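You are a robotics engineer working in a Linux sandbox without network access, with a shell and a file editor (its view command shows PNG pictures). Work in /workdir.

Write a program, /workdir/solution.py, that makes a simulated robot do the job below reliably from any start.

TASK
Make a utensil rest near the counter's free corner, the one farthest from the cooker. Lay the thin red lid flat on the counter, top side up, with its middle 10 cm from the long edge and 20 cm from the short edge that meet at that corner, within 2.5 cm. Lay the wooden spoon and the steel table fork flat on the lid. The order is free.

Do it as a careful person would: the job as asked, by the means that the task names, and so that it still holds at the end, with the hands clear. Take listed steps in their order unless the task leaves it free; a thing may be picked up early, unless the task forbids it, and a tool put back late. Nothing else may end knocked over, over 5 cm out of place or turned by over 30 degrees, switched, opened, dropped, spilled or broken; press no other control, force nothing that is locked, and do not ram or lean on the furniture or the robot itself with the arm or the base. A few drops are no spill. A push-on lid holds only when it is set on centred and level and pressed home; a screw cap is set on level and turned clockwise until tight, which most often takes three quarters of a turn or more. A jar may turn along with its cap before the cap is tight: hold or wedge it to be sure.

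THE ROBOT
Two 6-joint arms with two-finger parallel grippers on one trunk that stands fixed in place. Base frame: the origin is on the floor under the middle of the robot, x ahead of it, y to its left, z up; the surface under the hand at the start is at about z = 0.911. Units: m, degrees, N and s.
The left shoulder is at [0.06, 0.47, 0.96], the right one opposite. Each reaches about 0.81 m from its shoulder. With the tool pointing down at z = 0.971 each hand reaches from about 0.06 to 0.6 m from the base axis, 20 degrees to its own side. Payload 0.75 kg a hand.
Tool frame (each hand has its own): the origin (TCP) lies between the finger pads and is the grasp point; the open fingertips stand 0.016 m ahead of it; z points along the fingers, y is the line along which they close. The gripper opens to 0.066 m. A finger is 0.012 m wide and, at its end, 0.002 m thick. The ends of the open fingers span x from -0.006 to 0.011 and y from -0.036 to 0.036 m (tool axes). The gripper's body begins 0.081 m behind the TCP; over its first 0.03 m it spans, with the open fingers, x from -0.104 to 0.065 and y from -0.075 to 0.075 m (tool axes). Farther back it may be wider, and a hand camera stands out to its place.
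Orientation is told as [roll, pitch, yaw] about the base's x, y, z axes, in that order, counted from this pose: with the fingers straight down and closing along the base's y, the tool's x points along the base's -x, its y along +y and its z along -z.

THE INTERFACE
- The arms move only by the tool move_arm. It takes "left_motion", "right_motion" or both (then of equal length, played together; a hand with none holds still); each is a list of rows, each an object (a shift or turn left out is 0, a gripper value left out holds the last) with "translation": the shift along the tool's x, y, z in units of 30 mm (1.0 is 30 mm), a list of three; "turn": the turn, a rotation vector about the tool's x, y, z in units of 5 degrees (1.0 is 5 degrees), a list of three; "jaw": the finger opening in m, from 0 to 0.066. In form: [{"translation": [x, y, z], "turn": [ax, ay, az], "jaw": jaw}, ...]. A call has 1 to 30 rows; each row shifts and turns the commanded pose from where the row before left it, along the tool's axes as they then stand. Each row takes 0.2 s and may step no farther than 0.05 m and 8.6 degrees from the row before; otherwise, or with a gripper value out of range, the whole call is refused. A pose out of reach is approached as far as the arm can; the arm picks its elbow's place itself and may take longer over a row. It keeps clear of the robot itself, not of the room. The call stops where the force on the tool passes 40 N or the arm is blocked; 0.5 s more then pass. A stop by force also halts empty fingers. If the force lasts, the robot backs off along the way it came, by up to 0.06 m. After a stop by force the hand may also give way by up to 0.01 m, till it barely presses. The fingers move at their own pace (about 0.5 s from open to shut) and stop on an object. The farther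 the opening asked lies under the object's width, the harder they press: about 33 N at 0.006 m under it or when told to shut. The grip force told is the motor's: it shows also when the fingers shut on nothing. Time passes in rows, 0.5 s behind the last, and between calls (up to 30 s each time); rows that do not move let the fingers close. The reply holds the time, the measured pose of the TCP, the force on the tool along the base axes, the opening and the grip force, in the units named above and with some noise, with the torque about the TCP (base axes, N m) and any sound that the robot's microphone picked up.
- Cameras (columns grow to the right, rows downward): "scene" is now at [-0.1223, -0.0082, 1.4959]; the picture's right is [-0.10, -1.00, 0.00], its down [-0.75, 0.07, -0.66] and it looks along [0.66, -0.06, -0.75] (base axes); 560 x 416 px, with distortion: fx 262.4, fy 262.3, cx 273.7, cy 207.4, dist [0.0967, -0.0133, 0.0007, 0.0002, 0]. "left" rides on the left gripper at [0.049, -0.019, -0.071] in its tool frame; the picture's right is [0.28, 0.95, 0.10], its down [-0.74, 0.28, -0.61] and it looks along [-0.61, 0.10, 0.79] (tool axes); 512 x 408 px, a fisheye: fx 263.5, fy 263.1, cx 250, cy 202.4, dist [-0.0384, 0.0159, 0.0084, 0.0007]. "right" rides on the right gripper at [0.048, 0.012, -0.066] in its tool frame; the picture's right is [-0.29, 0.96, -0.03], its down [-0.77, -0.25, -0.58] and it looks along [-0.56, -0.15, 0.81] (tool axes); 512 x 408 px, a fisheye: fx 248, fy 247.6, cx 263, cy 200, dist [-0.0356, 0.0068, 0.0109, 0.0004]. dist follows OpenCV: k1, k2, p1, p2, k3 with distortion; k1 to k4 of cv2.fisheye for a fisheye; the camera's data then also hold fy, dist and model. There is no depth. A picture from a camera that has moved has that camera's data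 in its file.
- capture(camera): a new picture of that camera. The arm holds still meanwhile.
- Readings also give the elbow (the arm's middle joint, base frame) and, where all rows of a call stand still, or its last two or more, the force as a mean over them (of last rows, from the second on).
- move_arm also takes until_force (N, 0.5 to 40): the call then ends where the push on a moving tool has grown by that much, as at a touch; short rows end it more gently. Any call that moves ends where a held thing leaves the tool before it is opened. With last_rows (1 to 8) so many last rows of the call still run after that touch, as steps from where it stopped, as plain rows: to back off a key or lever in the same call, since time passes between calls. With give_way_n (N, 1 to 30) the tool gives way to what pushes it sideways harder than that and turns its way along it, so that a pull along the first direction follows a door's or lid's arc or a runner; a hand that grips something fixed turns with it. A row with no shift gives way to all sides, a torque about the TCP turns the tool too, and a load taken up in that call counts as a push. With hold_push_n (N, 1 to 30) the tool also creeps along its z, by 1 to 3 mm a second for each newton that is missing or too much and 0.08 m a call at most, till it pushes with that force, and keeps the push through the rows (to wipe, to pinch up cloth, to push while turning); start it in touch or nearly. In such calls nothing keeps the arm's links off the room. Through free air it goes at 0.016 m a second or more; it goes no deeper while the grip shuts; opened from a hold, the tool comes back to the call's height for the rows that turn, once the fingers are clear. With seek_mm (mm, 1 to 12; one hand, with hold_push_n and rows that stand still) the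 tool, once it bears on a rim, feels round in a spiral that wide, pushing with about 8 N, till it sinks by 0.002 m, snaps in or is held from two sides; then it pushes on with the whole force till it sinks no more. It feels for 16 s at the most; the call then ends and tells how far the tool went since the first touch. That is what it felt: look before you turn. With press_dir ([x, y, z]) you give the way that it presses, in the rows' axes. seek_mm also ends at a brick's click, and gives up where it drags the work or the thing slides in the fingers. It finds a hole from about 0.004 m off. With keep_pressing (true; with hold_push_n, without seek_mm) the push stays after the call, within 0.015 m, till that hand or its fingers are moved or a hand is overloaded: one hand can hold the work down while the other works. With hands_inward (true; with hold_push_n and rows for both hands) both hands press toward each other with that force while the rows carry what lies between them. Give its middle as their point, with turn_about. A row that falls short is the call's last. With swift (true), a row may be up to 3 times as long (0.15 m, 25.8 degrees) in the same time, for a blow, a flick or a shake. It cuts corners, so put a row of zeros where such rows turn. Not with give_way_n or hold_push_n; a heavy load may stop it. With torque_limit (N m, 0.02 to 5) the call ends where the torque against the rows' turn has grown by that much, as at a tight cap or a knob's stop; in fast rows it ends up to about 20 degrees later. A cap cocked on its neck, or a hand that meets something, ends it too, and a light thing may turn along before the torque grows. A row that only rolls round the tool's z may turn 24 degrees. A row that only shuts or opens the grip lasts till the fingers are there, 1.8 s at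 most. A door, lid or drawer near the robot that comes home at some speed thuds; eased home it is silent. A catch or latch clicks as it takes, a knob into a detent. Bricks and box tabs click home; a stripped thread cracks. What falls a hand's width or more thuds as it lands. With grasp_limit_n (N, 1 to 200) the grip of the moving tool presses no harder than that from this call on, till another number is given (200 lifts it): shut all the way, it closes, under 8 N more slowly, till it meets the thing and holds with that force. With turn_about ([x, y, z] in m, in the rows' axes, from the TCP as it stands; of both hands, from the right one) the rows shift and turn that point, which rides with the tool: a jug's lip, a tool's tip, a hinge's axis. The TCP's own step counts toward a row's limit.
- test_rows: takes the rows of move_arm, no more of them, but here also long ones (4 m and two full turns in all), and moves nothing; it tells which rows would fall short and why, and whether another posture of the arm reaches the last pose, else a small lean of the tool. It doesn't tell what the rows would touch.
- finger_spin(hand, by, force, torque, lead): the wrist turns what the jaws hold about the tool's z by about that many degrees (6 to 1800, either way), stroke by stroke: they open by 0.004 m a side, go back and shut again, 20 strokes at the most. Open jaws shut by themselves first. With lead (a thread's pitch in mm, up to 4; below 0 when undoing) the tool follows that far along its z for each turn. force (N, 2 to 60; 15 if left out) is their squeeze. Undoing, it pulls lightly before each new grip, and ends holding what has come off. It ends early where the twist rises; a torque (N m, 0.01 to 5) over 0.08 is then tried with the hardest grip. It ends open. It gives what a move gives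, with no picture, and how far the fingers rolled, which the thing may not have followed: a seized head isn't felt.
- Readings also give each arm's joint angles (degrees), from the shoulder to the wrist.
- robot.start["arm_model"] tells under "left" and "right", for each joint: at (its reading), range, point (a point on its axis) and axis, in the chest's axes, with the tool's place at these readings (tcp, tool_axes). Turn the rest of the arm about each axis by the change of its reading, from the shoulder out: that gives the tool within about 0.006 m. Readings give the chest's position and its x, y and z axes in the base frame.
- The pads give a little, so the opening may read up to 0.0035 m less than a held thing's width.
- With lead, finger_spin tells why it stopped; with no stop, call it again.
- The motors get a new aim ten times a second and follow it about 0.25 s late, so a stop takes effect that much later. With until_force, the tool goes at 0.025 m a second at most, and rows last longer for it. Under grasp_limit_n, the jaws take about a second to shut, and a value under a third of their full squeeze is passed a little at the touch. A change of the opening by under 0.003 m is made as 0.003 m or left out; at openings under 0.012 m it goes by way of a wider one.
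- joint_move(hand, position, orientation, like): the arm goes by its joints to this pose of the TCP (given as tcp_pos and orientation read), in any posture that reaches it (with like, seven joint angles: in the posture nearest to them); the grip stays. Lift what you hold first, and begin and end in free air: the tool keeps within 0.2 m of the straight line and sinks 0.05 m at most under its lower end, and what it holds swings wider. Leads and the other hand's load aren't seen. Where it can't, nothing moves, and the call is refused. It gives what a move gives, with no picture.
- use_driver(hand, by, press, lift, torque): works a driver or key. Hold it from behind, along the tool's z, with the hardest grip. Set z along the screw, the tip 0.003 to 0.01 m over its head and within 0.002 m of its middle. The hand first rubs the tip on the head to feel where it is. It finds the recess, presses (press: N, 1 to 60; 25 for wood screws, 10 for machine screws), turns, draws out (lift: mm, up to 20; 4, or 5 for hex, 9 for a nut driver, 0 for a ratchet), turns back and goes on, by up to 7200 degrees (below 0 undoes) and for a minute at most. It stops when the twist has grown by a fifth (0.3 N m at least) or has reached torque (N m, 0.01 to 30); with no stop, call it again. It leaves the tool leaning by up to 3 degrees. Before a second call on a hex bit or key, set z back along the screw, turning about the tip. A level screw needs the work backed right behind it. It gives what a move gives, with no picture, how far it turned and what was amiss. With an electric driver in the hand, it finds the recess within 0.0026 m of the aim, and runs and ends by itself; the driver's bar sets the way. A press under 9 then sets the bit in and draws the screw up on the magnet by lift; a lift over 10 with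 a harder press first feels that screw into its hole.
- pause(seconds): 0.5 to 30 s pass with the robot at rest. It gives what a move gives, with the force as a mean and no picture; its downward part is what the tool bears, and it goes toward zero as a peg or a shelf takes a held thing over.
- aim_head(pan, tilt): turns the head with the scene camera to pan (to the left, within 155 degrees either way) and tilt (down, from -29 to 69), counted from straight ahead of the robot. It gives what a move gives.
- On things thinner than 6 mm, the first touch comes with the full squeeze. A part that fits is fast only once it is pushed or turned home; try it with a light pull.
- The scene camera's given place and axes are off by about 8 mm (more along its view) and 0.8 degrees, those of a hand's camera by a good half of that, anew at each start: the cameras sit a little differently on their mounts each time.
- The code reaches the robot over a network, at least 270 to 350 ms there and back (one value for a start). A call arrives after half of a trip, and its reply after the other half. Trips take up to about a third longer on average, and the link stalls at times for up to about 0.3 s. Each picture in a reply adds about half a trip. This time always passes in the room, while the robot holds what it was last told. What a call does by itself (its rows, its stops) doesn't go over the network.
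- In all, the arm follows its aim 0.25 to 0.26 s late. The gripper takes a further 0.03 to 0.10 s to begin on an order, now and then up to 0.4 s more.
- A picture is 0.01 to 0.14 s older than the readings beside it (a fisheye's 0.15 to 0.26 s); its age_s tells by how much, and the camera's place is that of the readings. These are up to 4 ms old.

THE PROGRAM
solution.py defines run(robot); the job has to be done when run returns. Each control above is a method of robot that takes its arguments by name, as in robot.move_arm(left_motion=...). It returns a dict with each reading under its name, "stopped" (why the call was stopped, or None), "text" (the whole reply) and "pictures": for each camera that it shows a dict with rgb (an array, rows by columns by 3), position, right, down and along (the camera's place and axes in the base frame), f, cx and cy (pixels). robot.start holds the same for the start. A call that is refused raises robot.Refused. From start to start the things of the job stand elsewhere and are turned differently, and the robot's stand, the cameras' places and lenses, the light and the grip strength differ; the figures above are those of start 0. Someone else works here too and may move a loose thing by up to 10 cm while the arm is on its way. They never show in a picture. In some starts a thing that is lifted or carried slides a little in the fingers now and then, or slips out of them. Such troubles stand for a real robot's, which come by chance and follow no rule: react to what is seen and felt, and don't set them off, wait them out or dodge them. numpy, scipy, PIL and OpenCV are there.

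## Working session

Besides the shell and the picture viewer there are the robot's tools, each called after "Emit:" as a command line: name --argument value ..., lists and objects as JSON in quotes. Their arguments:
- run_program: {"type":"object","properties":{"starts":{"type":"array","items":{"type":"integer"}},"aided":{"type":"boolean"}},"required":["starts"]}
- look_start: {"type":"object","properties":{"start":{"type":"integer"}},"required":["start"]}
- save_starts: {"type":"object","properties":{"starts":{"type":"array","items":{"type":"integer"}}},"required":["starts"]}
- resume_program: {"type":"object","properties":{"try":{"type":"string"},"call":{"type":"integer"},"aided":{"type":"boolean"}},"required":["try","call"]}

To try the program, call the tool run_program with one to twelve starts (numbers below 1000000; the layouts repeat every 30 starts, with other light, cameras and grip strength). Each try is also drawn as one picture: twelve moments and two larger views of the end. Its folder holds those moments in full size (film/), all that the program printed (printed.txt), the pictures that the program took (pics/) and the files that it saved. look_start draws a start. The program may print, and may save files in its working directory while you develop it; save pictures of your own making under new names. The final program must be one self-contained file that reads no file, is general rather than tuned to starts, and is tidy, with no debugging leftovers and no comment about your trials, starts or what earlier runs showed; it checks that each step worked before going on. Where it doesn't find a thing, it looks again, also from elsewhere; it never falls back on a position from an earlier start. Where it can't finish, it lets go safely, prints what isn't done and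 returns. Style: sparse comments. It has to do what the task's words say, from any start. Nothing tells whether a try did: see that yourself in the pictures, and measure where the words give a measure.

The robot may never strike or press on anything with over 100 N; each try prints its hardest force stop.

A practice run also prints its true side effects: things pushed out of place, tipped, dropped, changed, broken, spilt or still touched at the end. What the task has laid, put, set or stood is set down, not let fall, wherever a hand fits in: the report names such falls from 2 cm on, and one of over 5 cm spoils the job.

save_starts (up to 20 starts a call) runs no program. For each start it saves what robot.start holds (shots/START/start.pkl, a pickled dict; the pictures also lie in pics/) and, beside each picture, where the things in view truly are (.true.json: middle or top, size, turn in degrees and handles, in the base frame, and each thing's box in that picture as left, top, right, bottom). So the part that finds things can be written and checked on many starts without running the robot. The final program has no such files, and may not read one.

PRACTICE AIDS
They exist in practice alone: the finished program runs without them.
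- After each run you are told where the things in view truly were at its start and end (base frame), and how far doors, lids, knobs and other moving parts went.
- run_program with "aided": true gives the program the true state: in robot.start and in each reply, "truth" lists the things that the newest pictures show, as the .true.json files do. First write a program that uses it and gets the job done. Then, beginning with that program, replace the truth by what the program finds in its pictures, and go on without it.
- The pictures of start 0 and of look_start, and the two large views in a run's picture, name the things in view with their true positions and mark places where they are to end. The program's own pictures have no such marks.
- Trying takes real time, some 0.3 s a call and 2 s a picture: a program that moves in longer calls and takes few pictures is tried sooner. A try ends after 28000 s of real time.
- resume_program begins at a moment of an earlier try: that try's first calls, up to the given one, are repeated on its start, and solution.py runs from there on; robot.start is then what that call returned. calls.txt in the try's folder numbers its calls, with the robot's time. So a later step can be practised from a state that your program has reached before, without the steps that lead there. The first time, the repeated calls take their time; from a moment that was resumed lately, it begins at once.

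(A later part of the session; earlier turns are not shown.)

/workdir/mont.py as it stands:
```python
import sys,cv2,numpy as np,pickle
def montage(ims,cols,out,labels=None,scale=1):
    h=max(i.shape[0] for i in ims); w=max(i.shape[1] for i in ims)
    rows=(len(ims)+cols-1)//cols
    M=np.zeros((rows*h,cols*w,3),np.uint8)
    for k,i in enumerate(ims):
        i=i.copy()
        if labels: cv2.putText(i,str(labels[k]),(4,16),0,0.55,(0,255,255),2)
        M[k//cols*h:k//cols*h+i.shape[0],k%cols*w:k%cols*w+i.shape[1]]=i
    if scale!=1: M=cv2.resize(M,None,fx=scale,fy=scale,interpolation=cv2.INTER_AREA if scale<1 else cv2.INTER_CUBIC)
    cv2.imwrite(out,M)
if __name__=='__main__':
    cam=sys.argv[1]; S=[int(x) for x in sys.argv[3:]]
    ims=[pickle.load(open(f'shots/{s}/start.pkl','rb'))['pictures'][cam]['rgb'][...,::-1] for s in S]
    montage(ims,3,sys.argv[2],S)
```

View /workdir/v/a.png

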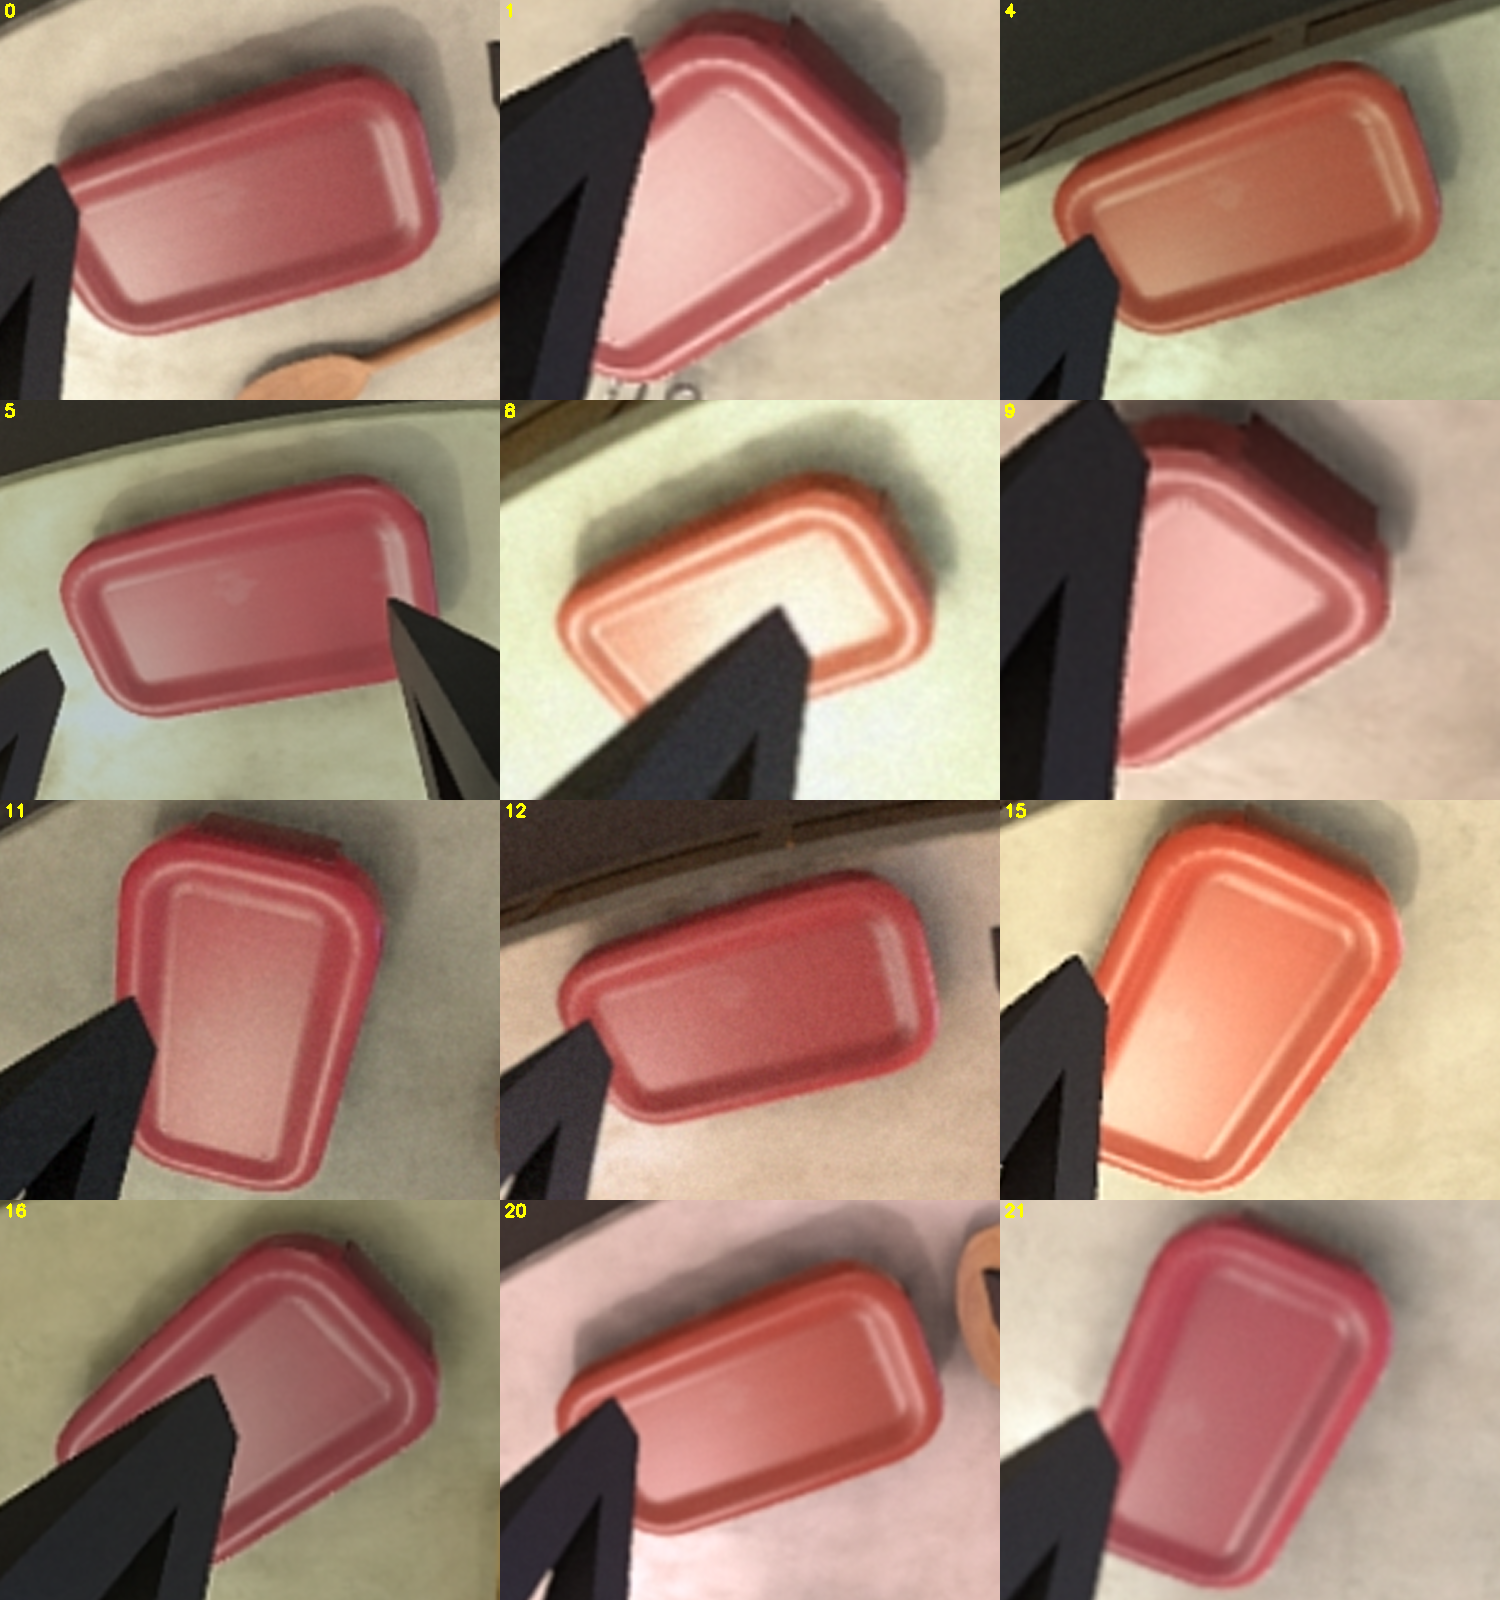

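```bash
mkdir -p /workdir/dev && cd /workdir/dev && cat > lib0.py <<'E'
import numpy as np, cv2, pickle, time
from scipy.spatial.transform import Rotation as Rot
R0=np.diag([-1.,1.,-1.])
def rpy(o): return Rot.from_euler('xyz',o,degrees=True).as_matrix()@R0
def rv(v): return Rot.from_rotvec(v).as_matrix()
def torv(R): return Rot.from_matrix(R).as_rotvec()
LOG=[]
class Bot:
    def __init__(s,robot):
        s.r=robot; s.last=robot.start; s.cmd={h:s.pose(h) for h in('left','right')}
        LOG.append(('start',{},robot.start))
    def pose(s,h): return np.array(s.last[h+'_tcp_pos']),rpy(s.last[h+'_orientation'])
    def call(s,name,**k):
        t=time.time()
        r=getattr(s.r,name)(**k)
        LOG.append((name,k,r))
        if 'left_tcp_pos' in r: s.last=r
        s.dt=time.time()-t
        return r
    def rows(s,p0,Ra,p1,Rb,step=0.03,ang=6,jaw=None,n=None):
        w=torv(Ra.T@Rb)
        n=n or max(1,int(np.ceil(max(np.linalg.norm(p1-p0)/step,np.degrees(np.linalg.norm(w))/ang))))
        out=[]
        for i in range(n):
            R=Ra@rv(w*i/n)
            d={'translation':(R.T@(p1-p0)/n/0.03).tolist(),'turn':(np.degrees(w)/n/5).tolist()}
            if jaw is not None: d['jaw']=jaw
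            out.append(d)
        return out
    def go(s,h,p,R=None,step=0.03,ang=6,jaw=None,rel='cmd',hold=0,tag='',**k):
        p0,Ra=s.cmd[h] if rel=='cmd' else s.pose(h)
        p=np.array(p,float); R=s.cmd[h][1] if R is None else R
        rows=s.rows(p0,Ra,p,R,step,ang,jaw)+[{}]*hold
        for i in range(0,len(rows),30):
            r=s.call('move_arm',**{h+'_motion':rows[i:i+30]},**k)
            if r['stopped']: break
        s.cmd[h]=(p,R)
        s.show(h,tag)
        return r
    def show(s,h,tag=''):
        r=s.last; p,R=s.pose(h)
        print(f"{len(LOG)-1} {tag} t={r['clock']:.1f} {h} pos",r[h+'_tcp_pos'],'err',np.round((p-s.cmd[h][0])*1000,1),'rot',np.round(np.degrees(torv(R@s.cmd[h][1].T)),1),'F',r[h+'_force'],'gap',r[h+'_finger_gap'],r[h+'_gripper_force'],r['stopped'] or '',list(r.get('pictures',{})),f'{s.dt:.1f}s')
    def cap(s,c): return s.call('capture',camera=c)['pictures'][c]
def save(): pickle.dump(LOG,open('log.pkl','wb'))
def truth(r): return {t['name']:t for t in r['truth']} if isinstance(r['truth'],list) else r['truth']
def run(robot):
    try: main(robot)
    finally: save()
E
cat > e1.py <<'E'
def main(robot):
    b=Bot(robot)
    print(robot.start.get('truth'))
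    print([m for m in dir(robot) if not m.startswith('_')])
    h='right'
    r=b.go(h,b.cmd[h][0]+[0,0,0.05],rpy([0,0,0])); print(r['text']); print(r.keys())
    for i in range(3):
        b.call('move_arm',right_motion=[{}]); b.show(h,'zero')
    for i in range(4):
        b.go(h,b.cmd[h][0]+[0.003,0,0],tag='small x')
    for i in range(4):
        b.go(h,b.cmd[h][0]+[0,0,-0.003],tag='small -z')
    for i in range(4):
        b.go(h,b.cmd[h][0]+[0,0,0.003],tag='small z')
    r=b.call('capture',camera='right'); print(r['text']); print(r.keys(),b.dt)
    r=b.call('pause',seconds=1); b.show(h,'pause')
    b.go(h,[0.33,-0.12,1.2],rpy([0,0,90]),tag='yaw90'); b.cap('scene'); b.cap('left')
    b.go(h,[0.40,-0.12,1.2],rpy([0,-40,90]),tag='tilt'); b.cap('scene'); b.cap('left')
    b.go(h,[0.33,-0.12,1.2],rpy([0,0,0]),tag='back',jaw=0.0); b.cap('right')
    print(robot.test_rows(right_motion=[{'translation':[-20,0,0]}]))
    r=b.call('joint_move',hand='right',position=[0.25,-0.6,1.2],orientation=[0,0,0]); print(r['text'])
    r=b.call('joint_move',hand='left',position=[0.25,0.6,1.2],orientation=[0,0,0]); print(r['text'])
    r=b.call('aim_head',pan=0,tilt=45); print(r['text'],list(r['pictures']))
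    b.cap('scene')
E
cat lib0.py e1.py > ../solution.py
```

```text
(no output)
```

Emit:
run_program --starts '[0]' --aided true

```text
start 0: the program ran to its end; ended at 40 s after 31 calls; force stops 0; side effects: none; picture: runs/004_start0/film.png
truly, at the start (base frame, m): lid middle [0.414, -0.203, 0.929], turned -86.0 degrees; laminate counter top [0.715, -0.423, 0.911], turned -85.0 degrees; wooden spoon middle [0.516, -0.101, 0.919], turned -74.0 degrees; fork middle [0.515, 0.205, 0.922], turned 66.0 degrees; pepper mill head middle [0.594, -0.477, 1.054], turned to 0.0 degrees (shut 0.0, open 360.0); pepper mill middle [0.594, -0.477, 0.97], turned -69.0 degrees
truly, at the end (base frame, m): lid middle [0.414, -0.203, 0.929], turned -86.0 degrees; laminate counter top [0.715, -0.423, 0.911], turned -85.0 degrees; wooden spoon middle [0.516, -0.101, 0.919], turned -74.0 degrees; fork middle [0.515, 0.205, 0.922], turned 66.0 degrees; pepper mill head middle [0.594, -0.477, 1.054], turned to 0.0 degrees (shut 0.0, open 360.0); pepper mill middle [0.594, -0.477, 0.97], turned -69.0 degrees
truly, parts that move: pepper mill head turns from 0 (shut) to 360 (open) degrees: 0 at the start, 0 to 0 on the way, 0 at the end
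], 'yaw': 66.0, 'tilt': 0, 'foot_top_z': [0.911, 0.933], 'handles': [[0.504, 0.179, 0.918]]}, {'name': 'pepper mill head', 'centre': [0.594, -0.477, 1.054], 'handles': [[0.594, -0.477, 1.053]], 'moves': 'turns', 'axis': [0.0, 0.0, -1.0], 'pivot': [0.594, -0.477, 1.05], 'now': 0.0, 'shut_open': [0.0, 360.0]}], 'pictures': {}}
clock: 35.4
left_tcp_pos: [0.2627, 0.1246, 1.0867]
left_orientation: [0.7, 0.3, 0.1]
left_force: [0.6, -1.5, 0.8]
left_torque: [0.06, -0.08, 0.06]
left_finger_gap: 0.0661
left_gripper_force: 0.1
left_joint angles: [59.6, 9.0, 0.0, 73.4, 0.0, 98.3, 59.6]
left_elbow: [0.114, 0.3789, 1.2469]
right_tcp_pos: [0.2552, -0.6019, 1.1954]
right_orientation: [0.7, 1.1, -0.1]
right_force: [11.7, -6.1, 13.1]
right_torque: [0.21, 0.3, 0.01]
right_finger_gap: 0.0
right_gripper_force: 25.0
right_joint angles: [-34.0, -16.8, 0.0, 81.0, 0.0, 117.2, -33.9]
right_elbow: [0.0351, -0.4531, 1.2642]
chest position: [-0.0001, -0.0, 0.9601]
chest axes: [[1.0, -0.0001, 0.0], [0.0001, 1.0, 0.0], [0.0, 0.0, 1.0]]
head pan, tilt: [-5.5, 48.8]
clock: 38.3
left_tcp_pos: [0.2556, 0.6026, 1.1948]
left_orientation: [-0.7, 0.9, 0.0]
left_force: [7.7, 4.8, 6.2]
left_torque: [0.14, -0.38, 0.01]
left_finger_gap: 0.0661
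left_gripper_force: 0.0
left_joint angles: [-34.1, -16.8, 0.0, 81.1, 0.0, 116.9, -34.2]
left_elbow: [0.0349, 0.453, 1.2642]
right_tcp_pos: [0.2549, -0.6023, 1.1951]
right_orientation: [0.7, 1.1, -0.2]
right_force: [12.0, -5.7, 13.7]
right_torque: [0.22, 0.29, -0.01]
right_finger_gap: 0.0
right_gripper_force: 25.3
right_joint angles: [-34.1, -16.9, 0.0, 81.1, 0.0, 117.1, -34.0]
right_elbow: [0.0351, -0.4531, 1.2642]
chest position: [-0.0001, -0.0, 0.9601]
chest axes: [[1.0, 0.0, 0.0], [0.0, 1.0, 0.0], [0.0, 0.0, 1.0]]
head pan, tilt: [-5.5, 48.8]
clock: 39.8
left_tcp_pos: [0.2552, 0.6027, 1.1948]
left_orientation: [-0.7, 1.0, 0.0]
left_force: [10.5, 5.8, 9.6]
left_torque: [0.06, -0.22, -0.03]
left_finger_gap: 0.0661
left_gripper_force: 0.2
left_joint angles: [-34.2, -16.8, 0.0, 81.1, 0.0, 116.9, -34.2]
left_elbow: [0.0349, 0.453, 1.2642]
right_tcp_pos: [0.2549, -0.6023, 1.1951]
right_orientation: [0.7, 1.1, -0.2]
right_force: [11.2, -5.0, 14.1]
right_torque: [0.23, 0.32, -0.05]
right_finger_gap: 0.0
right_gripper_force: 25.3
right_joint angles: [-34.1, -16.9, 0.0, 81.1, 0.0, 117.1, -34.0]
right_elbow: [0.0351, -0.4531, 1.2642]
chest position: [-0.0001, -0.0, 0.9601]
chest axes: [[1.0, 0.0, 0.0], [0.0, 1.0, 0.0], [0.0, 0.0, 1.0]]
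head pan, tilt: [0.0, 45.1] []
```

```bash
cd /workdir/runs/004_start0; ls . pics film; cut -c1-260 printed.txt | head -70; cat calls.txt | cut -c1-200 | head -40
```

```text
.:
calls.txt
film
film.png
log.pkl
pics
printed.txt
solution.py

film:
00_0s.png
01_5s.png
02_11s.png
03_16s.png
04_23s.png
05_23s.png
06_23s.png
07_27s.png
08_32s.png
09_38s.png
10_40s.png
11_40s.png

pics:
000_left.json
000_left.png
000_right.json
000_right.png
000_scene.json
000_scene.png
020_right.json
020_right.png
024_scene.json
024_scene.png
025_left.json
025_left.png
027_scene.json
027_scene.png
028_left.json
028_left.png
031_right.json
031_right.png
037_scene.json
037_scene.png
[{'name': 'lid', 'centre': [0.414, -0.203, 0.929], 'size': [0.17, 0.098, 0.017], 'yaw': -86.0, 'tilt': 0, 'foot_top_z': [0.921, 0.938]}, {'name': 'laminate counter', 'top': [0.715, -0.423, 0.911], 'size': [1.56, 0.74], 'yaw': -85.0}, {'name': 'wooden spoon', '
['Refused', 'start']
1  t=1.1 right pos [0.3153, -0.1607, 1.1369] err [-1.6 -2.1  0.7] rot [ 0.1 -0.1  0. ] F [-12.9, -15.3, -13.8] gap 0.0661 0.1  [] 0.8s
clock: 1.1
left_tcp_pos: [0.2627, 0.1246, 1.0867]
left_orientation: [0.7, 0.3, 0.0]
left_force: [-0.4, -2.0, 1.9]
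left_torque: [0.05, -0.09, 0.05]
left_finger_gap: 0.0661
left_gripper_force: 0.1
left_joint angles: [59.6, 9.0, 0.0, 73.4, 0.0, 98.3, 59.6]
left_elbow: [0.114, 0.3789, 1.2469]
right_tcp_pos: [0.3153, -0.1607, 1.1369]
right_orientation: [0.1, -0.1, 0.0]
right_force: [-12.9, -15.3, -13.8]
right_torque: [0.25, -0.13, -0.02]
right_finger_gap: 0.0661
right_gripper_force: 0.1
right_joint angles: [50.5, 10.9, 0.0, 60.9, 0.0, 108.0, 50.4]
right_elbow: [0.1331, -0.3811, 1.243]
right joints allow a turn about the tool's z of: [120.0, -220.0]
chest position: [-0.0001, -0.0, 0.9601]
chest axes: [[1.0, 0.0, 0.0], [0.0, 1.0, 0.0], [0.0, 0.0, 1.0]]
head pan, tilt: [-5.5, 48.8]
dict_keys(['stopped', 'text', 'clock', 'left_tcp_pos', 'left_orientation', 'left_force', 'left_torque', 'left_finger_gap', 'left_gripper_force', 'left_joint angles', 'left_elbow', 'right_tcp_pos', 'right_orientation', 'right_force', 'right_torque', 'right_fing
2 zero t=2.2 right pos [0.3154, -0.1604, 1.1378] err [-1.5 -1.8  1.6] rot [ 0.1 -0.1  0. ] F [-13.9, -15.8, -14.6] gap 0.0661 0.0  [] 0.7s
3 zero t=3.3 right pos [0.3154, -0.1604, 1.1378] err [-1.5 -1.8  1.6] rot [ 0.1 -0.1  0. ] F [-13.0, -15.2, -14.5] gap 0.0661 0.0  [] 0.6s
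4 zero t=4.3 right pos [0.3154, -0.1604, 1.1378] err [-1.5 -1.8  1.6] rot [ 0.1 -0.1  0. ] F [-13.0, -15.5, -14.9] gap 0.0661 0.1  [] 0.7s
5 small x t=5.4 right pos [0.3169, -0.1604, 1.1384] err [-3.  -1.8  2.2] rot [ 0.1 -0.1  0.1] F [-14.2, -14.8, -15.7] gap 0.0661 0.1  [] 0.6s
6 small x t=6.5 right pos [0.3203, -0.16, 1.1393] err [-2.6 -1.4  3.1] rot [ 0.1 -0.1  0.1] F [-13.9, -15.3, -15.8] gap 0.0661 0.1  [] 0.9s
7 small x t=7.6 right pos [0.3234, -0.1601, 1.1394] err [-2.5 -1.5  3.2] rot [ 0.1 -0.1  0. ] F [-13.9, -15.0, -15.3] gap 0.0661 0.1  [] 0.7s
8 small x t=8.7 right pos [0.3262, -0.1601, 1.1395] err [-2.7 -1.5  3.3] rot [ 0.1 -0.1  0. ] F [-14.0, -15.6, -16.3] gap 0.0661 0.1  [] 0.7s
9 small -z t=9.8 right pos [0.327, -0.1593, 1.1392] err [-1.9 -0.7  6. ] rot [ 0.3 -0.3  0. ] F [4.0, 5.2, 9.0] gap 0.0661 0.0  [] 0.7s
10 small -z t=10.9 right pos [0.3277, -0.1588, 1.1348] err [-1.2 -0.2  4.6] rot [ 0.1 -0.2  0. ] F [4.9, 6.8, 10.4] gap 0.0661 0.0  [] 0.7s
11 small -z t=12.0 right pos [0.3284, -0.1581, 1.1289] err [-0.5  0.5  1.7] rot [-0.1  0.   0. ] F [6.6, 9.6, 10.5] gap 0.0661 0.0  [] 1.0s
12 small -z t=13.1 right pos [0.3295, -0.1572, 1.1243] err [0.6 1.4 0.1] rot [-0.1  0.1  0. ] F [7.9, 10.5, 10.6] gap 0.0661 0.1  [] 0.7s
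13 small z t=14.2 right pos [0.3291, -0.1582, 1.124] err [ 0.2  0.4 -3.2] rot [-0.3  0.2  0. ] F [-7.4, -6.5, -9.4] gap 0.0661 0.0  [] 0.7s
14 small z t=15.2 right pos [0.3287, -0.1586, 1.1264] err [-0.2  0.  -3.8] rot [-0.3  0.2  0. ] F [-9.8, -10.0, -13.0] gap 0.0661 0.1  [] 0.7s
15 small z t=16.3 right pos [0.3282, -0.1591, 1.1329] err [-0.7 -0.5 -0.3] rot [0. 0. 0.] F [-11.8, -12.5, -15.0] gap 0.0661 0.1  [] 0.7s
16 small z t=17.3 right pos [0.3275, -0.1599, 1.1365] err [-1.4 -1.3  0.3] rot [ 0.1 -0.1  0. ] F [-12.9, -13.5, -15.4] gap 0.0661 0.1  [] 0.9s
taken
dict_keys(['stopped', 'text', 'taken', 'truth', 'pictures']) 0.8577263355255127
18 pause t=19.8 right pos [0.3275, -0.1599, 1.1368] err [-1.4 -1.3  0.6] rot [ 0.1 -0.1  0. ] F [-13.1, -13.5, -15.4] gap 0.0661 0.0  [] 1.2s
19 yaw90 t=22.9 right pos [0.33, -0.1347, 1.1806] err [  0.  -14.7 -19.4] rot [  1.1  -0.6 -30.3] F [2.7, 1.6, 3.5] gap 0.0661 0.0  [] 2.0s
22 tilt t=26.4 right pos [0.3922, -0.1666, 1.1705] err [ -7.8 -46.6 -29.5] rot [ -0.9   0.5 -29.9] F [13.4, 10.5, 10.4] gap 0.0661 0.0  [] 1.7s
25 back t=31.8 right pos [0.3274, -0.1364, 1.1801] err [ -2.6 -16.4 -19.9] rot [  0.6  -0.6 -29.7] F [-16.5, -20.2, -22.3] gap 0.0 24.9  [] 3.1s
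{'stopped': None, 'text': 'right hand would fall short: row 1 (row 1: joint 5 at its end (1 is at the shoulder); short by 0.57 m and 0.0 degrees; no clear posture reaches the last pose from here)', 'right hand would fall short': 'row 1 (row 1: joint 5 at its e
clock: 35.4
left_tcp_pos: [0.2627, 0.1246, 1.0867]
left_orientation: [0.7, 0.3, 0.1]
left_force: [0.6, -1.5, 0.8]
left_torque: [0.06, -0.08, 0.06]
left_finger_gap: 0.0661
left_gripper_force: 0.1
left_joint angles: [59.6, 9.0, 0.0, 73.4, 0.0, 98.3, 59.6]
left_elbow: [0.114, 0.3789, 1.2469]
right_tcp_pos: [0.2552, -0.6019, 1.1954]
right_orientation: [0.7, 1.1, -0.1]
right_force: [11.7, -6.1, 13.1]
right_torque: [0.21, 0.3, 0.01]
right_finger_gap: 0.0
right_gripper_force: 25.0
right_joint angles: [-34.0, -16.8, 0.0, 81.0, 0.0, 117.2, -33.9]
right_elbow: [0.0351, -0.4531, 1.2642]
chest position: [-0.0001, -0.0, 0.9601]
chest axes: [[1.0, -0.0001, 0.0], [0.0001, 1.0, 0.0], [0.0, 0.0, 1.0]]
head pan, tilt: [-5.5, 48.8]
clock: 38.3
left_tcp_pos: [0.2556, 0.6026, 1.1948]
left_orientation: [-0.7, 0.9, 0.0]
1 1.1 s move_arm
2 2.2 s move_arm
3 3.3 s move_arm
4 4.3 s move_arm
5 5.4 s move_arm
6 6.5 s move_arm
7 7.6 s move_arm
8 8.7 s move_arm
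9 9.8 s move_arm
10 10.9 s move_arm
11 12.0 s move_arm
12 13.1 s move_arm
13 14.2 s move_arm
14 15.2 s move_arm
15 16.3 s move_arm
16 17.3 s move_arm
17 17.7 s capture
18 19.8 s pause
19 22.9 s move_arm
20 23.3 s capture
21 23.9 s capture
22 26.4 s move_arm
23 26.7 s capture
24 27.3 s capture
25 31.8 s move_arm
26 32.1 s capture
27 32.7 s test_rows
28 35.4 s joint_move
29 38.3 s joint_move
30 39.8 s aim_head
31 40.1 s capture
```

View /workdir/runs/004_start0/film.png

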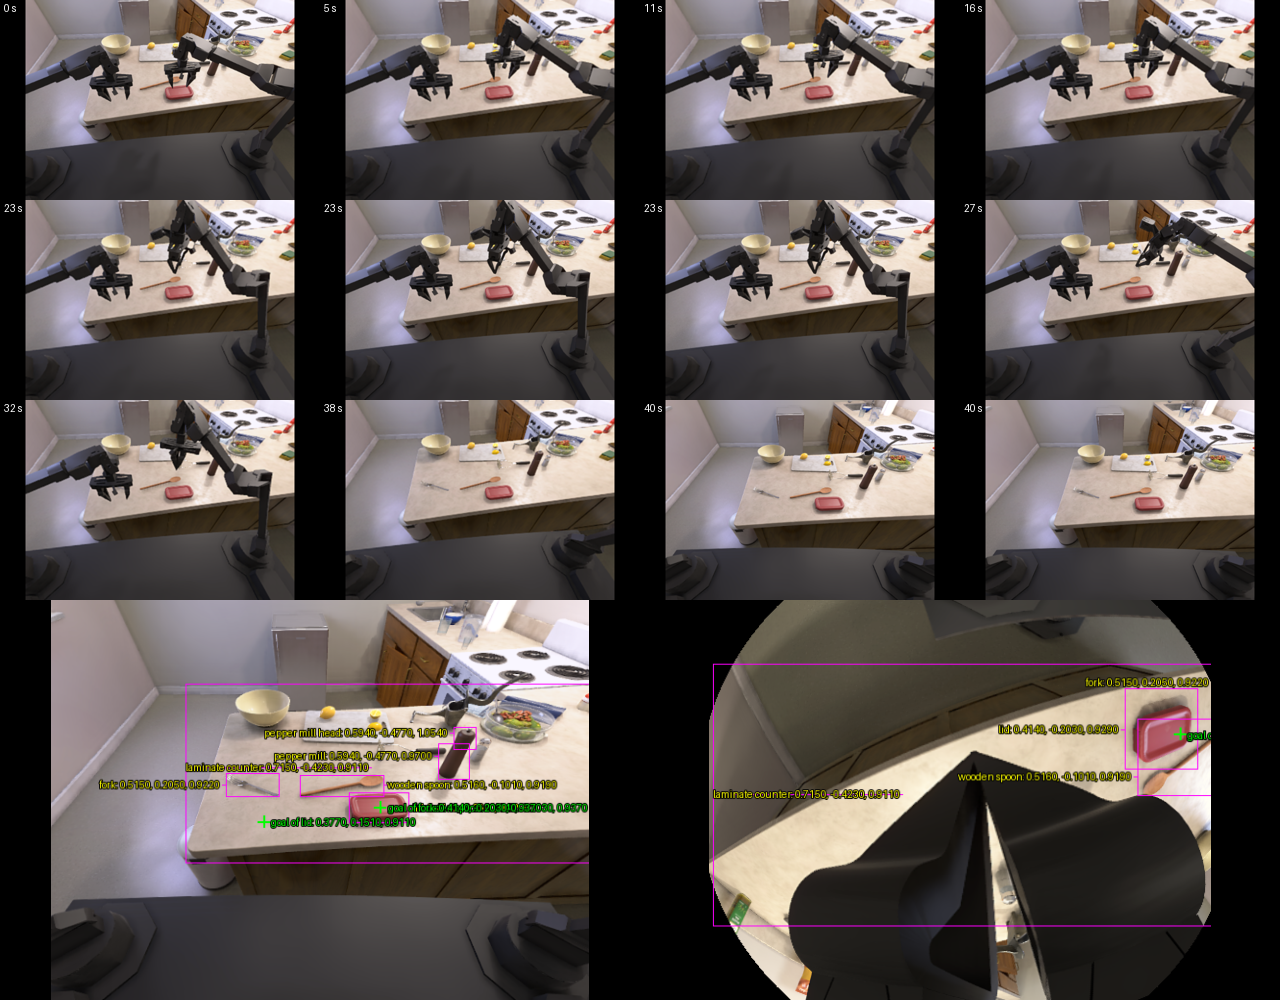

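```bash
cd /workdir/runs/004_start0; python3 -c "
import pickle
L=pickle.load(open('log.pkl','rb'))
for i in (19,22,25):
    print(i,L[i][0],len(L[i][1]['right_motion'])); print('\n'.join(l for l in L[i][2]['text'].split('\n') if not l.startswith(('left','chest','head'))))
"; grep -a "would fall" printed.txt | cut -c1-300; cd /workdir; python3 -c "
import cv2
from mont import montage
P='runs/004_start0/pics/'
montage([cv2.imread(P+n+'.png') for n in ['024_scene','025_left','027_scene','028_left','031_right','037_scene']],3,'v/a.png')
"
```

```text
19 move_arm 15
clock: 22.9
right_tcp_pos: [0.33, -0.1347, 1.1806]
right_orientation: [-0.3, -1.2, 59.7]
right_force: [2.7, 1.6, 3.5]
right_torque: [0.37, -0.21, 0.0]
right_finger_gap: 0.0661
right_gripper_force: 0.0
right_joint angles: [51.2, 25.5, 0.0, 28.7, -0.1, 124.6, -8.6]
right_elbow: [0.1749, -0.3271, 1.2051]
right hand out of reach, approached as far as the arm can: row 11 (row 11: joint 5 at its end (1 is at the shoulder); short by 0.008 m and 6.0 degrees)
right joints allow a turn about the tool's z of: [180.0, -160.0]
22 move_arm 7
clock: 26.4
right_tcp_pos: [0.3922, -0.1666, 1.1705]
right_orientation: [0.3, -39.0, 59.9]
right_force: [13.4, 10.5, 10.4]
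right_torque: [-0.25, 0.15, 0.03]
right_finger_gap: 0.0661
right_gripper_force: 0.0
right_joint angles: [35.7, -3.9, 0.0, 81.8, 16.7, 66.6, -26.1]
right_elbow: [0.0919, -0.447, 1.263]
right joints allow a turn about the tool's z of: [200.0, -140.0]
25 move_arm 17
clock: 31.8
right_tcp_pos: [0.3274, -0.1364, 1.1801]
right_orientation: [0.7, -0.4, -29.7]
right_force: [-16.5, -20.2, -22.3]
right_torque: [0.25, -0.25, -0.01]
right_finger_gap: 0.0
right_gripper_force: 24.9
right_joint angles: [51.4, 24.7, 0.0, 30.2, -0.3, 124.3, 80.9]
right_elbow: [0.172, -0.3301, 1.2081]
right joints allow a turn about the tool's z of: [90.0, -250.0]
{'stopped': None, 'text': 'right hand would fall short: row 1 (row 1: joint 5 at its end (1 is at the shoulder); short by 0.57 m and 0.0 degrees; no clear posture reaches the last pose from here)', 'right hand would fall short': 'row 1 (row 1: joint 5 at its end (1 is at the shoulder); short by 0.57
```

View /workdir/v/a.png

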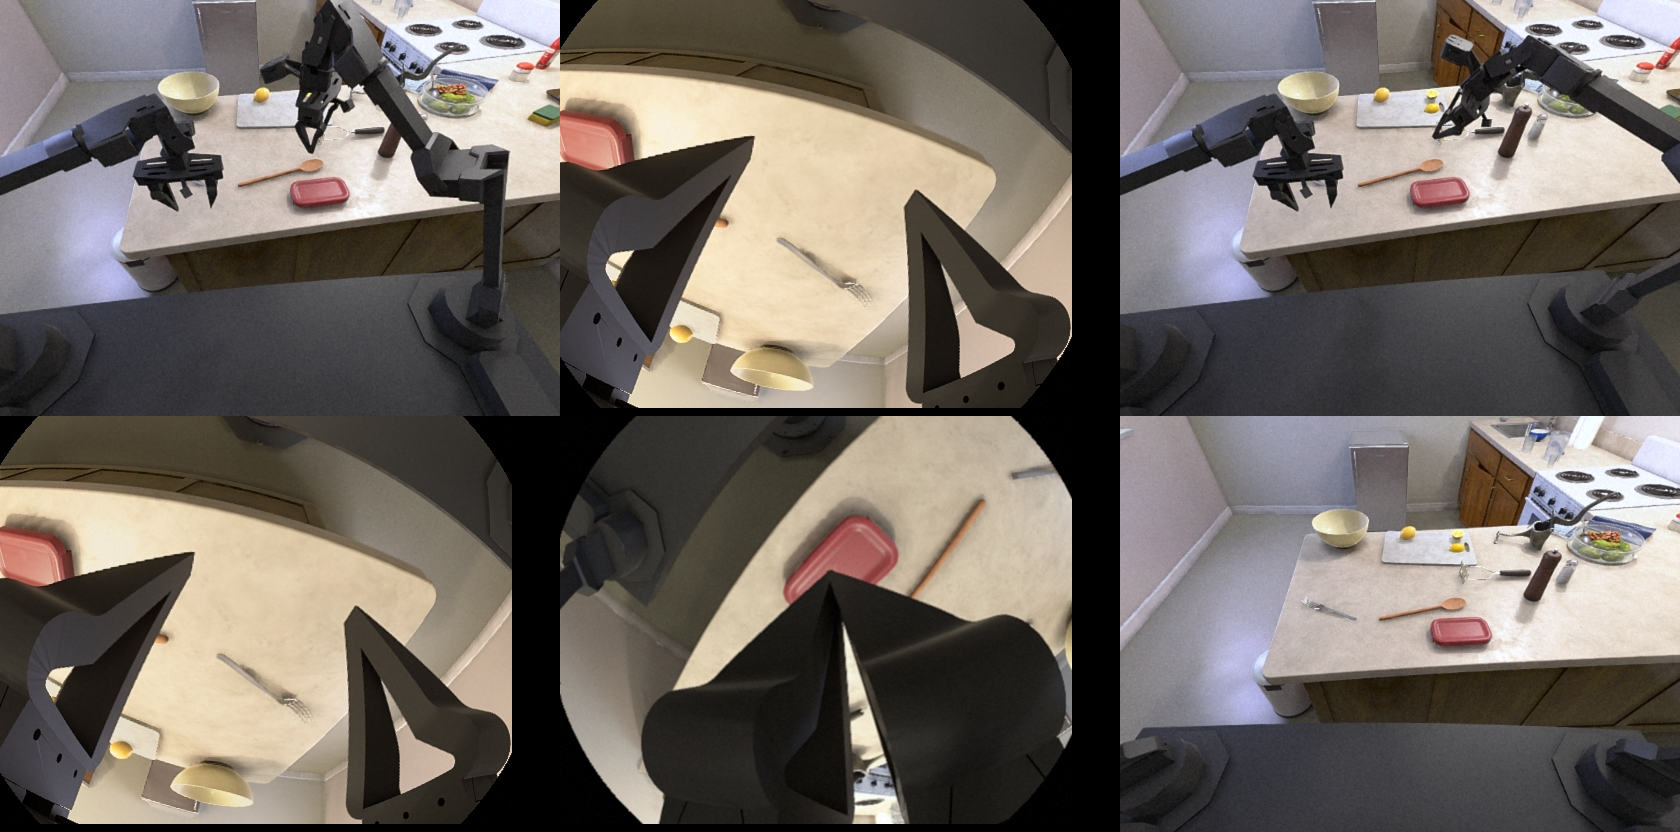

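```bash
cd /workdir/dev; cat > camlib.py <<'E'
import numpy as np, cv2, json, pickle, sys
sys.path.insert(0,'/workdir')
from mont import montage
from scipy.spatial.transform import Rotation as Rot
def camR(c): 
    R=np.array([c['right'],c['down'],c['along']],float).T
    u,_,vt=np.linalg.svd(R); return u@vt
def project(c,P,R=None,t=None):
    R=camR(c) if R is None else R; t=np.array(c['position']) if t is None else t
    X=(np.asarray(P,float)-t)@R
    d=c['dist']
    if c['model']=='fisheye':
        r=np.hypot(X[...,0],X[...,1])+1e-12; th=np.arctan2(r,X[...,2]); t2=th*th
        k=th*(1+t2*(d[0]+t2*(d[1]+t2*(d[2]+t2*d[3]))))/r
        x,y=X[...,0]*k,X[...,1]*k
        bad=th>1.3
    else:
        z=np.maximum(X[...,2],1e-6); a,b=X[...,0]/z,X[...,1]/z; r2=a*a+b*b
        k=1+r2*(d[0]+r2*(d[1]+r2*d[4]))
        x=a*k+2*d[2]*a*b+d[3]*(r2+2*a*a); y=b*k+d[2]*(r2+2*b*b)+2*d[3]*a*b
        bad=r2>3.5
    uv=np.stack([x*c['f']+c['cx'],y*c['fy']+c['cy']],-1); uv[bad]=-1000
    return uv
def top(c,x0,x1,y0,y1,z,res,R=None,t=None):
    xs=np.arange(x1,x0,-res); ys=np.arange(y1,y0,-res)
    P=np.stack(np.broadcast_arrays(xs[:,None],ys[None,:],z),-1)
    uv=project(c,P,R,t).astype(np.float32)
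    return cv2.remap(c['rgb'],uv[...,0],uv[...,1],cv2.INTER_CUBIC)
def rect(t,z=None,n=30):
    c=np.array(t.get('centre',t.get('top'))); y=np.radians(t['yaw']); u=np.array([np.cos(y),np.sin(y),0]); v=np.array([-u[1],u[0],0])
    if z is not None: c[2]=z
    a,b=t['size'][0]/2,t['size'][1]/2
    K=[c+a*u+b*v,c+a*u-b*v,c-a*u-b*v,c-a*u+b*v]
    return np.concatenate([np.linspace(K[i],K[(i+1)%4],n) for i in range(4)])
def overlay(c,things,R=None,t=None):
    im=c['rgb'][...,::-1].copy()
    for T in things:
        if T.get('size') is None or 'yaw' not in T: continue
        z=T['foot_top_z'][1] if T['name']=='lid' else None
        for u,v in project(c,rect(T,z,400 if 'counter' in T['name'] else 60),R,t):
            if 0<=u<im.shape[1]-1 and 0<=v<im.shape[0]-1: im[int(round(v)),int(round(u))]=(0,255,0)
    return im
E
python3 -c "
from camlib import *
ims=[];L=[]
for s in [0,4,5,8,9,11]:
    d=pickle.load(open(f'../shots/{s}/start.pkl','rb'))
    for c in ['left','right']:
        ims.append(overlay(d['pictures'][c],json.load(open(f'../shots/{s}/pics/000_{c}.true.json'))['things']));L.append(f'{s}{c}')
montage(ims,3,'../v/a.png',L)
for s in range(0,16):
  try: d=pickle.load(open(f'../shots/{s}/start.pkl','rb'))
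  except: continue
  for h in ['left','right']:
    if h not in d['pictures']: print(s,h,'none'); continue
    c=d['pictures'][h]; R=Rot.from_euler('xyz',d[h+'_orientation'],degrees=True).as_matrix()@np.diag([-1,1,-1])
    print(s,h,np.round(R.T@(c['position']-np.array(d[h+'_tcp_pos'])),3),np.round(R.T@c['along'],2),np.round(R.T@c['right'],2),c['f'],c['rgb'].shape,c['model'])
"
```

```text
0 left [ 0.049 -0.019 -0.072] [-0.61  0.1   0.79] [0.29 0.95 0.1 ] 263.5 (408, 512, 3) fisheye
0 right [ 0.048  0.013 -0.066] [-0.56 -0.15  0.81] [-0.29  0.96 -0.03] 248.0 (408, 512, 3) fisheye
1 left [ 0.047 -0.017 -0.069] [-0.61  0.11  0.78] [0.25 0.97 0.06] 258.4 (408, 512, 3) fisheye
1 right [ 0.053  0.014 -0.07 ] [-0.55 -0.15  0.82] [-0.18  0.98  0.06] 241.3 (408, 512, 3) fisheye
3 left [ 0.049 -0.013 -0.07 ] [-0.57  0.15  0.81] [0.32 0.95 0.06] 244.8 (408, 512, 3) fisheye
3 right [ 0.051  0.02  -0.07 ] [-0.61 -0.2   0.76] [-0.31  0.95 -0.  ] 246.0 (408, 512, 3) fisheye
4 left [ 0.049 -0.01  -0.071] [-0.61  0.17  0.78] [0.3  0.95 0.02] 230.4 (408, 512, 3) fisheye
4 right [ 0.05   0.015 -0.066] [-0.5  -0.19  0.84] [-0.3   0.95  0.04] 237.8 (408, 512, 3) fisheye
5 left [ 0.049 -0.019 -0.066] [-0.6   0.19  0.78] [ 0.29  0.96 -0.01] 234.5 (408, 512, 3) fisheye
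5 right [ 0.057  0.019 -0.07 ] [-0.63 -0.14  0.76] [-0.18  0.98  0.04] 237.8 (408, 512, 3) fisheye
6 left [ 0.055 -0.011 -0.069] [-0.56  0.16  0.81] [ 0.2   0.98 -0.05] 237.0 (408, 512, 3) fisheye
6 right [ 0.058  0.015 -0.07 ] [-0.6  -0.22  0.77] [-0.28  0.96  0.06] 235.7 (408, 512, 3) fisheye
7 left [ 0.055 -0.01  -0.071] [-0.53  0.2   0.82] [ 0.3   0.95 -0.04] 228.5 (408, 512, 3) fisheye
7 right [ 0.05   0.016 -0.067] [-0.57 -0.2   0.79] [-0.22  0.97  0.09] 234.3 (408, 512, 3) fisheye
8 left [ 0.051 -0.016 -0.071] [-0.53  0.13  0.84] [0.28 0.96 0.03] 236.8 (408, 512, 3) fisheye
8 right [ 0.051  0.017 -0.068] [-0.61 -0.11  0.78] [-0.26  0.96 -0.07] 237.1 (408, 512, 3) fisheye
9 left [ 0.053 -0.013 -0.067] [-0.56  0.12  0.82] [0.24 0.97 0.02] 232.0 (408, 512, 3) fisheye
9 right [ 0.05   0.018 -0.065] [-0.53 -0.13  0.84] [-0.29  0.96 -0.04] 239.5 (408, 512, 3) fisheye
10 left [ 0.047 -0.011 -0.068] [-0.6   0.13  0.79] [0.28 0.96 0.06] 249.2 (408, 512, 3) fisheye
10 right [ 0.05  0.02 -0.07] [-0.54 -0.15  0.83] [-0.32  0.95 -0.03] 255.5 (408, 512, 3) fisheye
11 left [ 0.051 -0.014 -0.066] [-0.55  0.16  0.82] [ 0.21  0.98 -0.05] 253.4 (408, 512, 3) fisheye
11 right [ 0.054  0.016 -0.07 ] [-0.62 -0.16  0.76] [-0.18  0.98  0.06] 260.1 (408, 512, 3) fisheye
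12 left [ 0.054 -0.009 -0.067] [-0.58  0.11  0.81] [0.26 0.96 0.05] 263.2 (408, 512, 3) fisheye
12 right [ 0.05   0.019 -0.068] [-0.58 -0.14  0.81] [-0.24  0.97 -0.  ] 241.3 (408, 512, 3) fisheye
13 left [ 0.045 -0.012 -0.068] [-0.53  0.11  0.84] [ 0.17  0.98 -0.02] 237.5 (408, 512, 3) fisheye
13 right [ 0.051  0.012 -0.065] [-0.62 -0.15  0.77] [-0.25  0.97 -0.02] 239.5 (408, 512, 3) fisheye
14 left [ 0.049 -0.017 -0.068] [-0.55  0.09  0.83] [0.22 0.97 0.04] 247.5 (408, 512, 3) fisheye
14 right [ 0.055  0.012 -0.068] [-0.61 -0.17  0.77] [-0.19  0.98  0.07] 245.6 (408, 512, 3) fisheye
15 left [ 0.053 -0.014 -0.066] [-0.63  0.11  0.77] [0.17 0.99 0.  ] 253.1 (408, 512, 3) fisheye
15 right [ 0.052  0.013 -0.07 ] [-0.51 -0.2   0.84] [-0.37  0.93 -0.  ] 251.5 (408, 512, 3) fisheye
```

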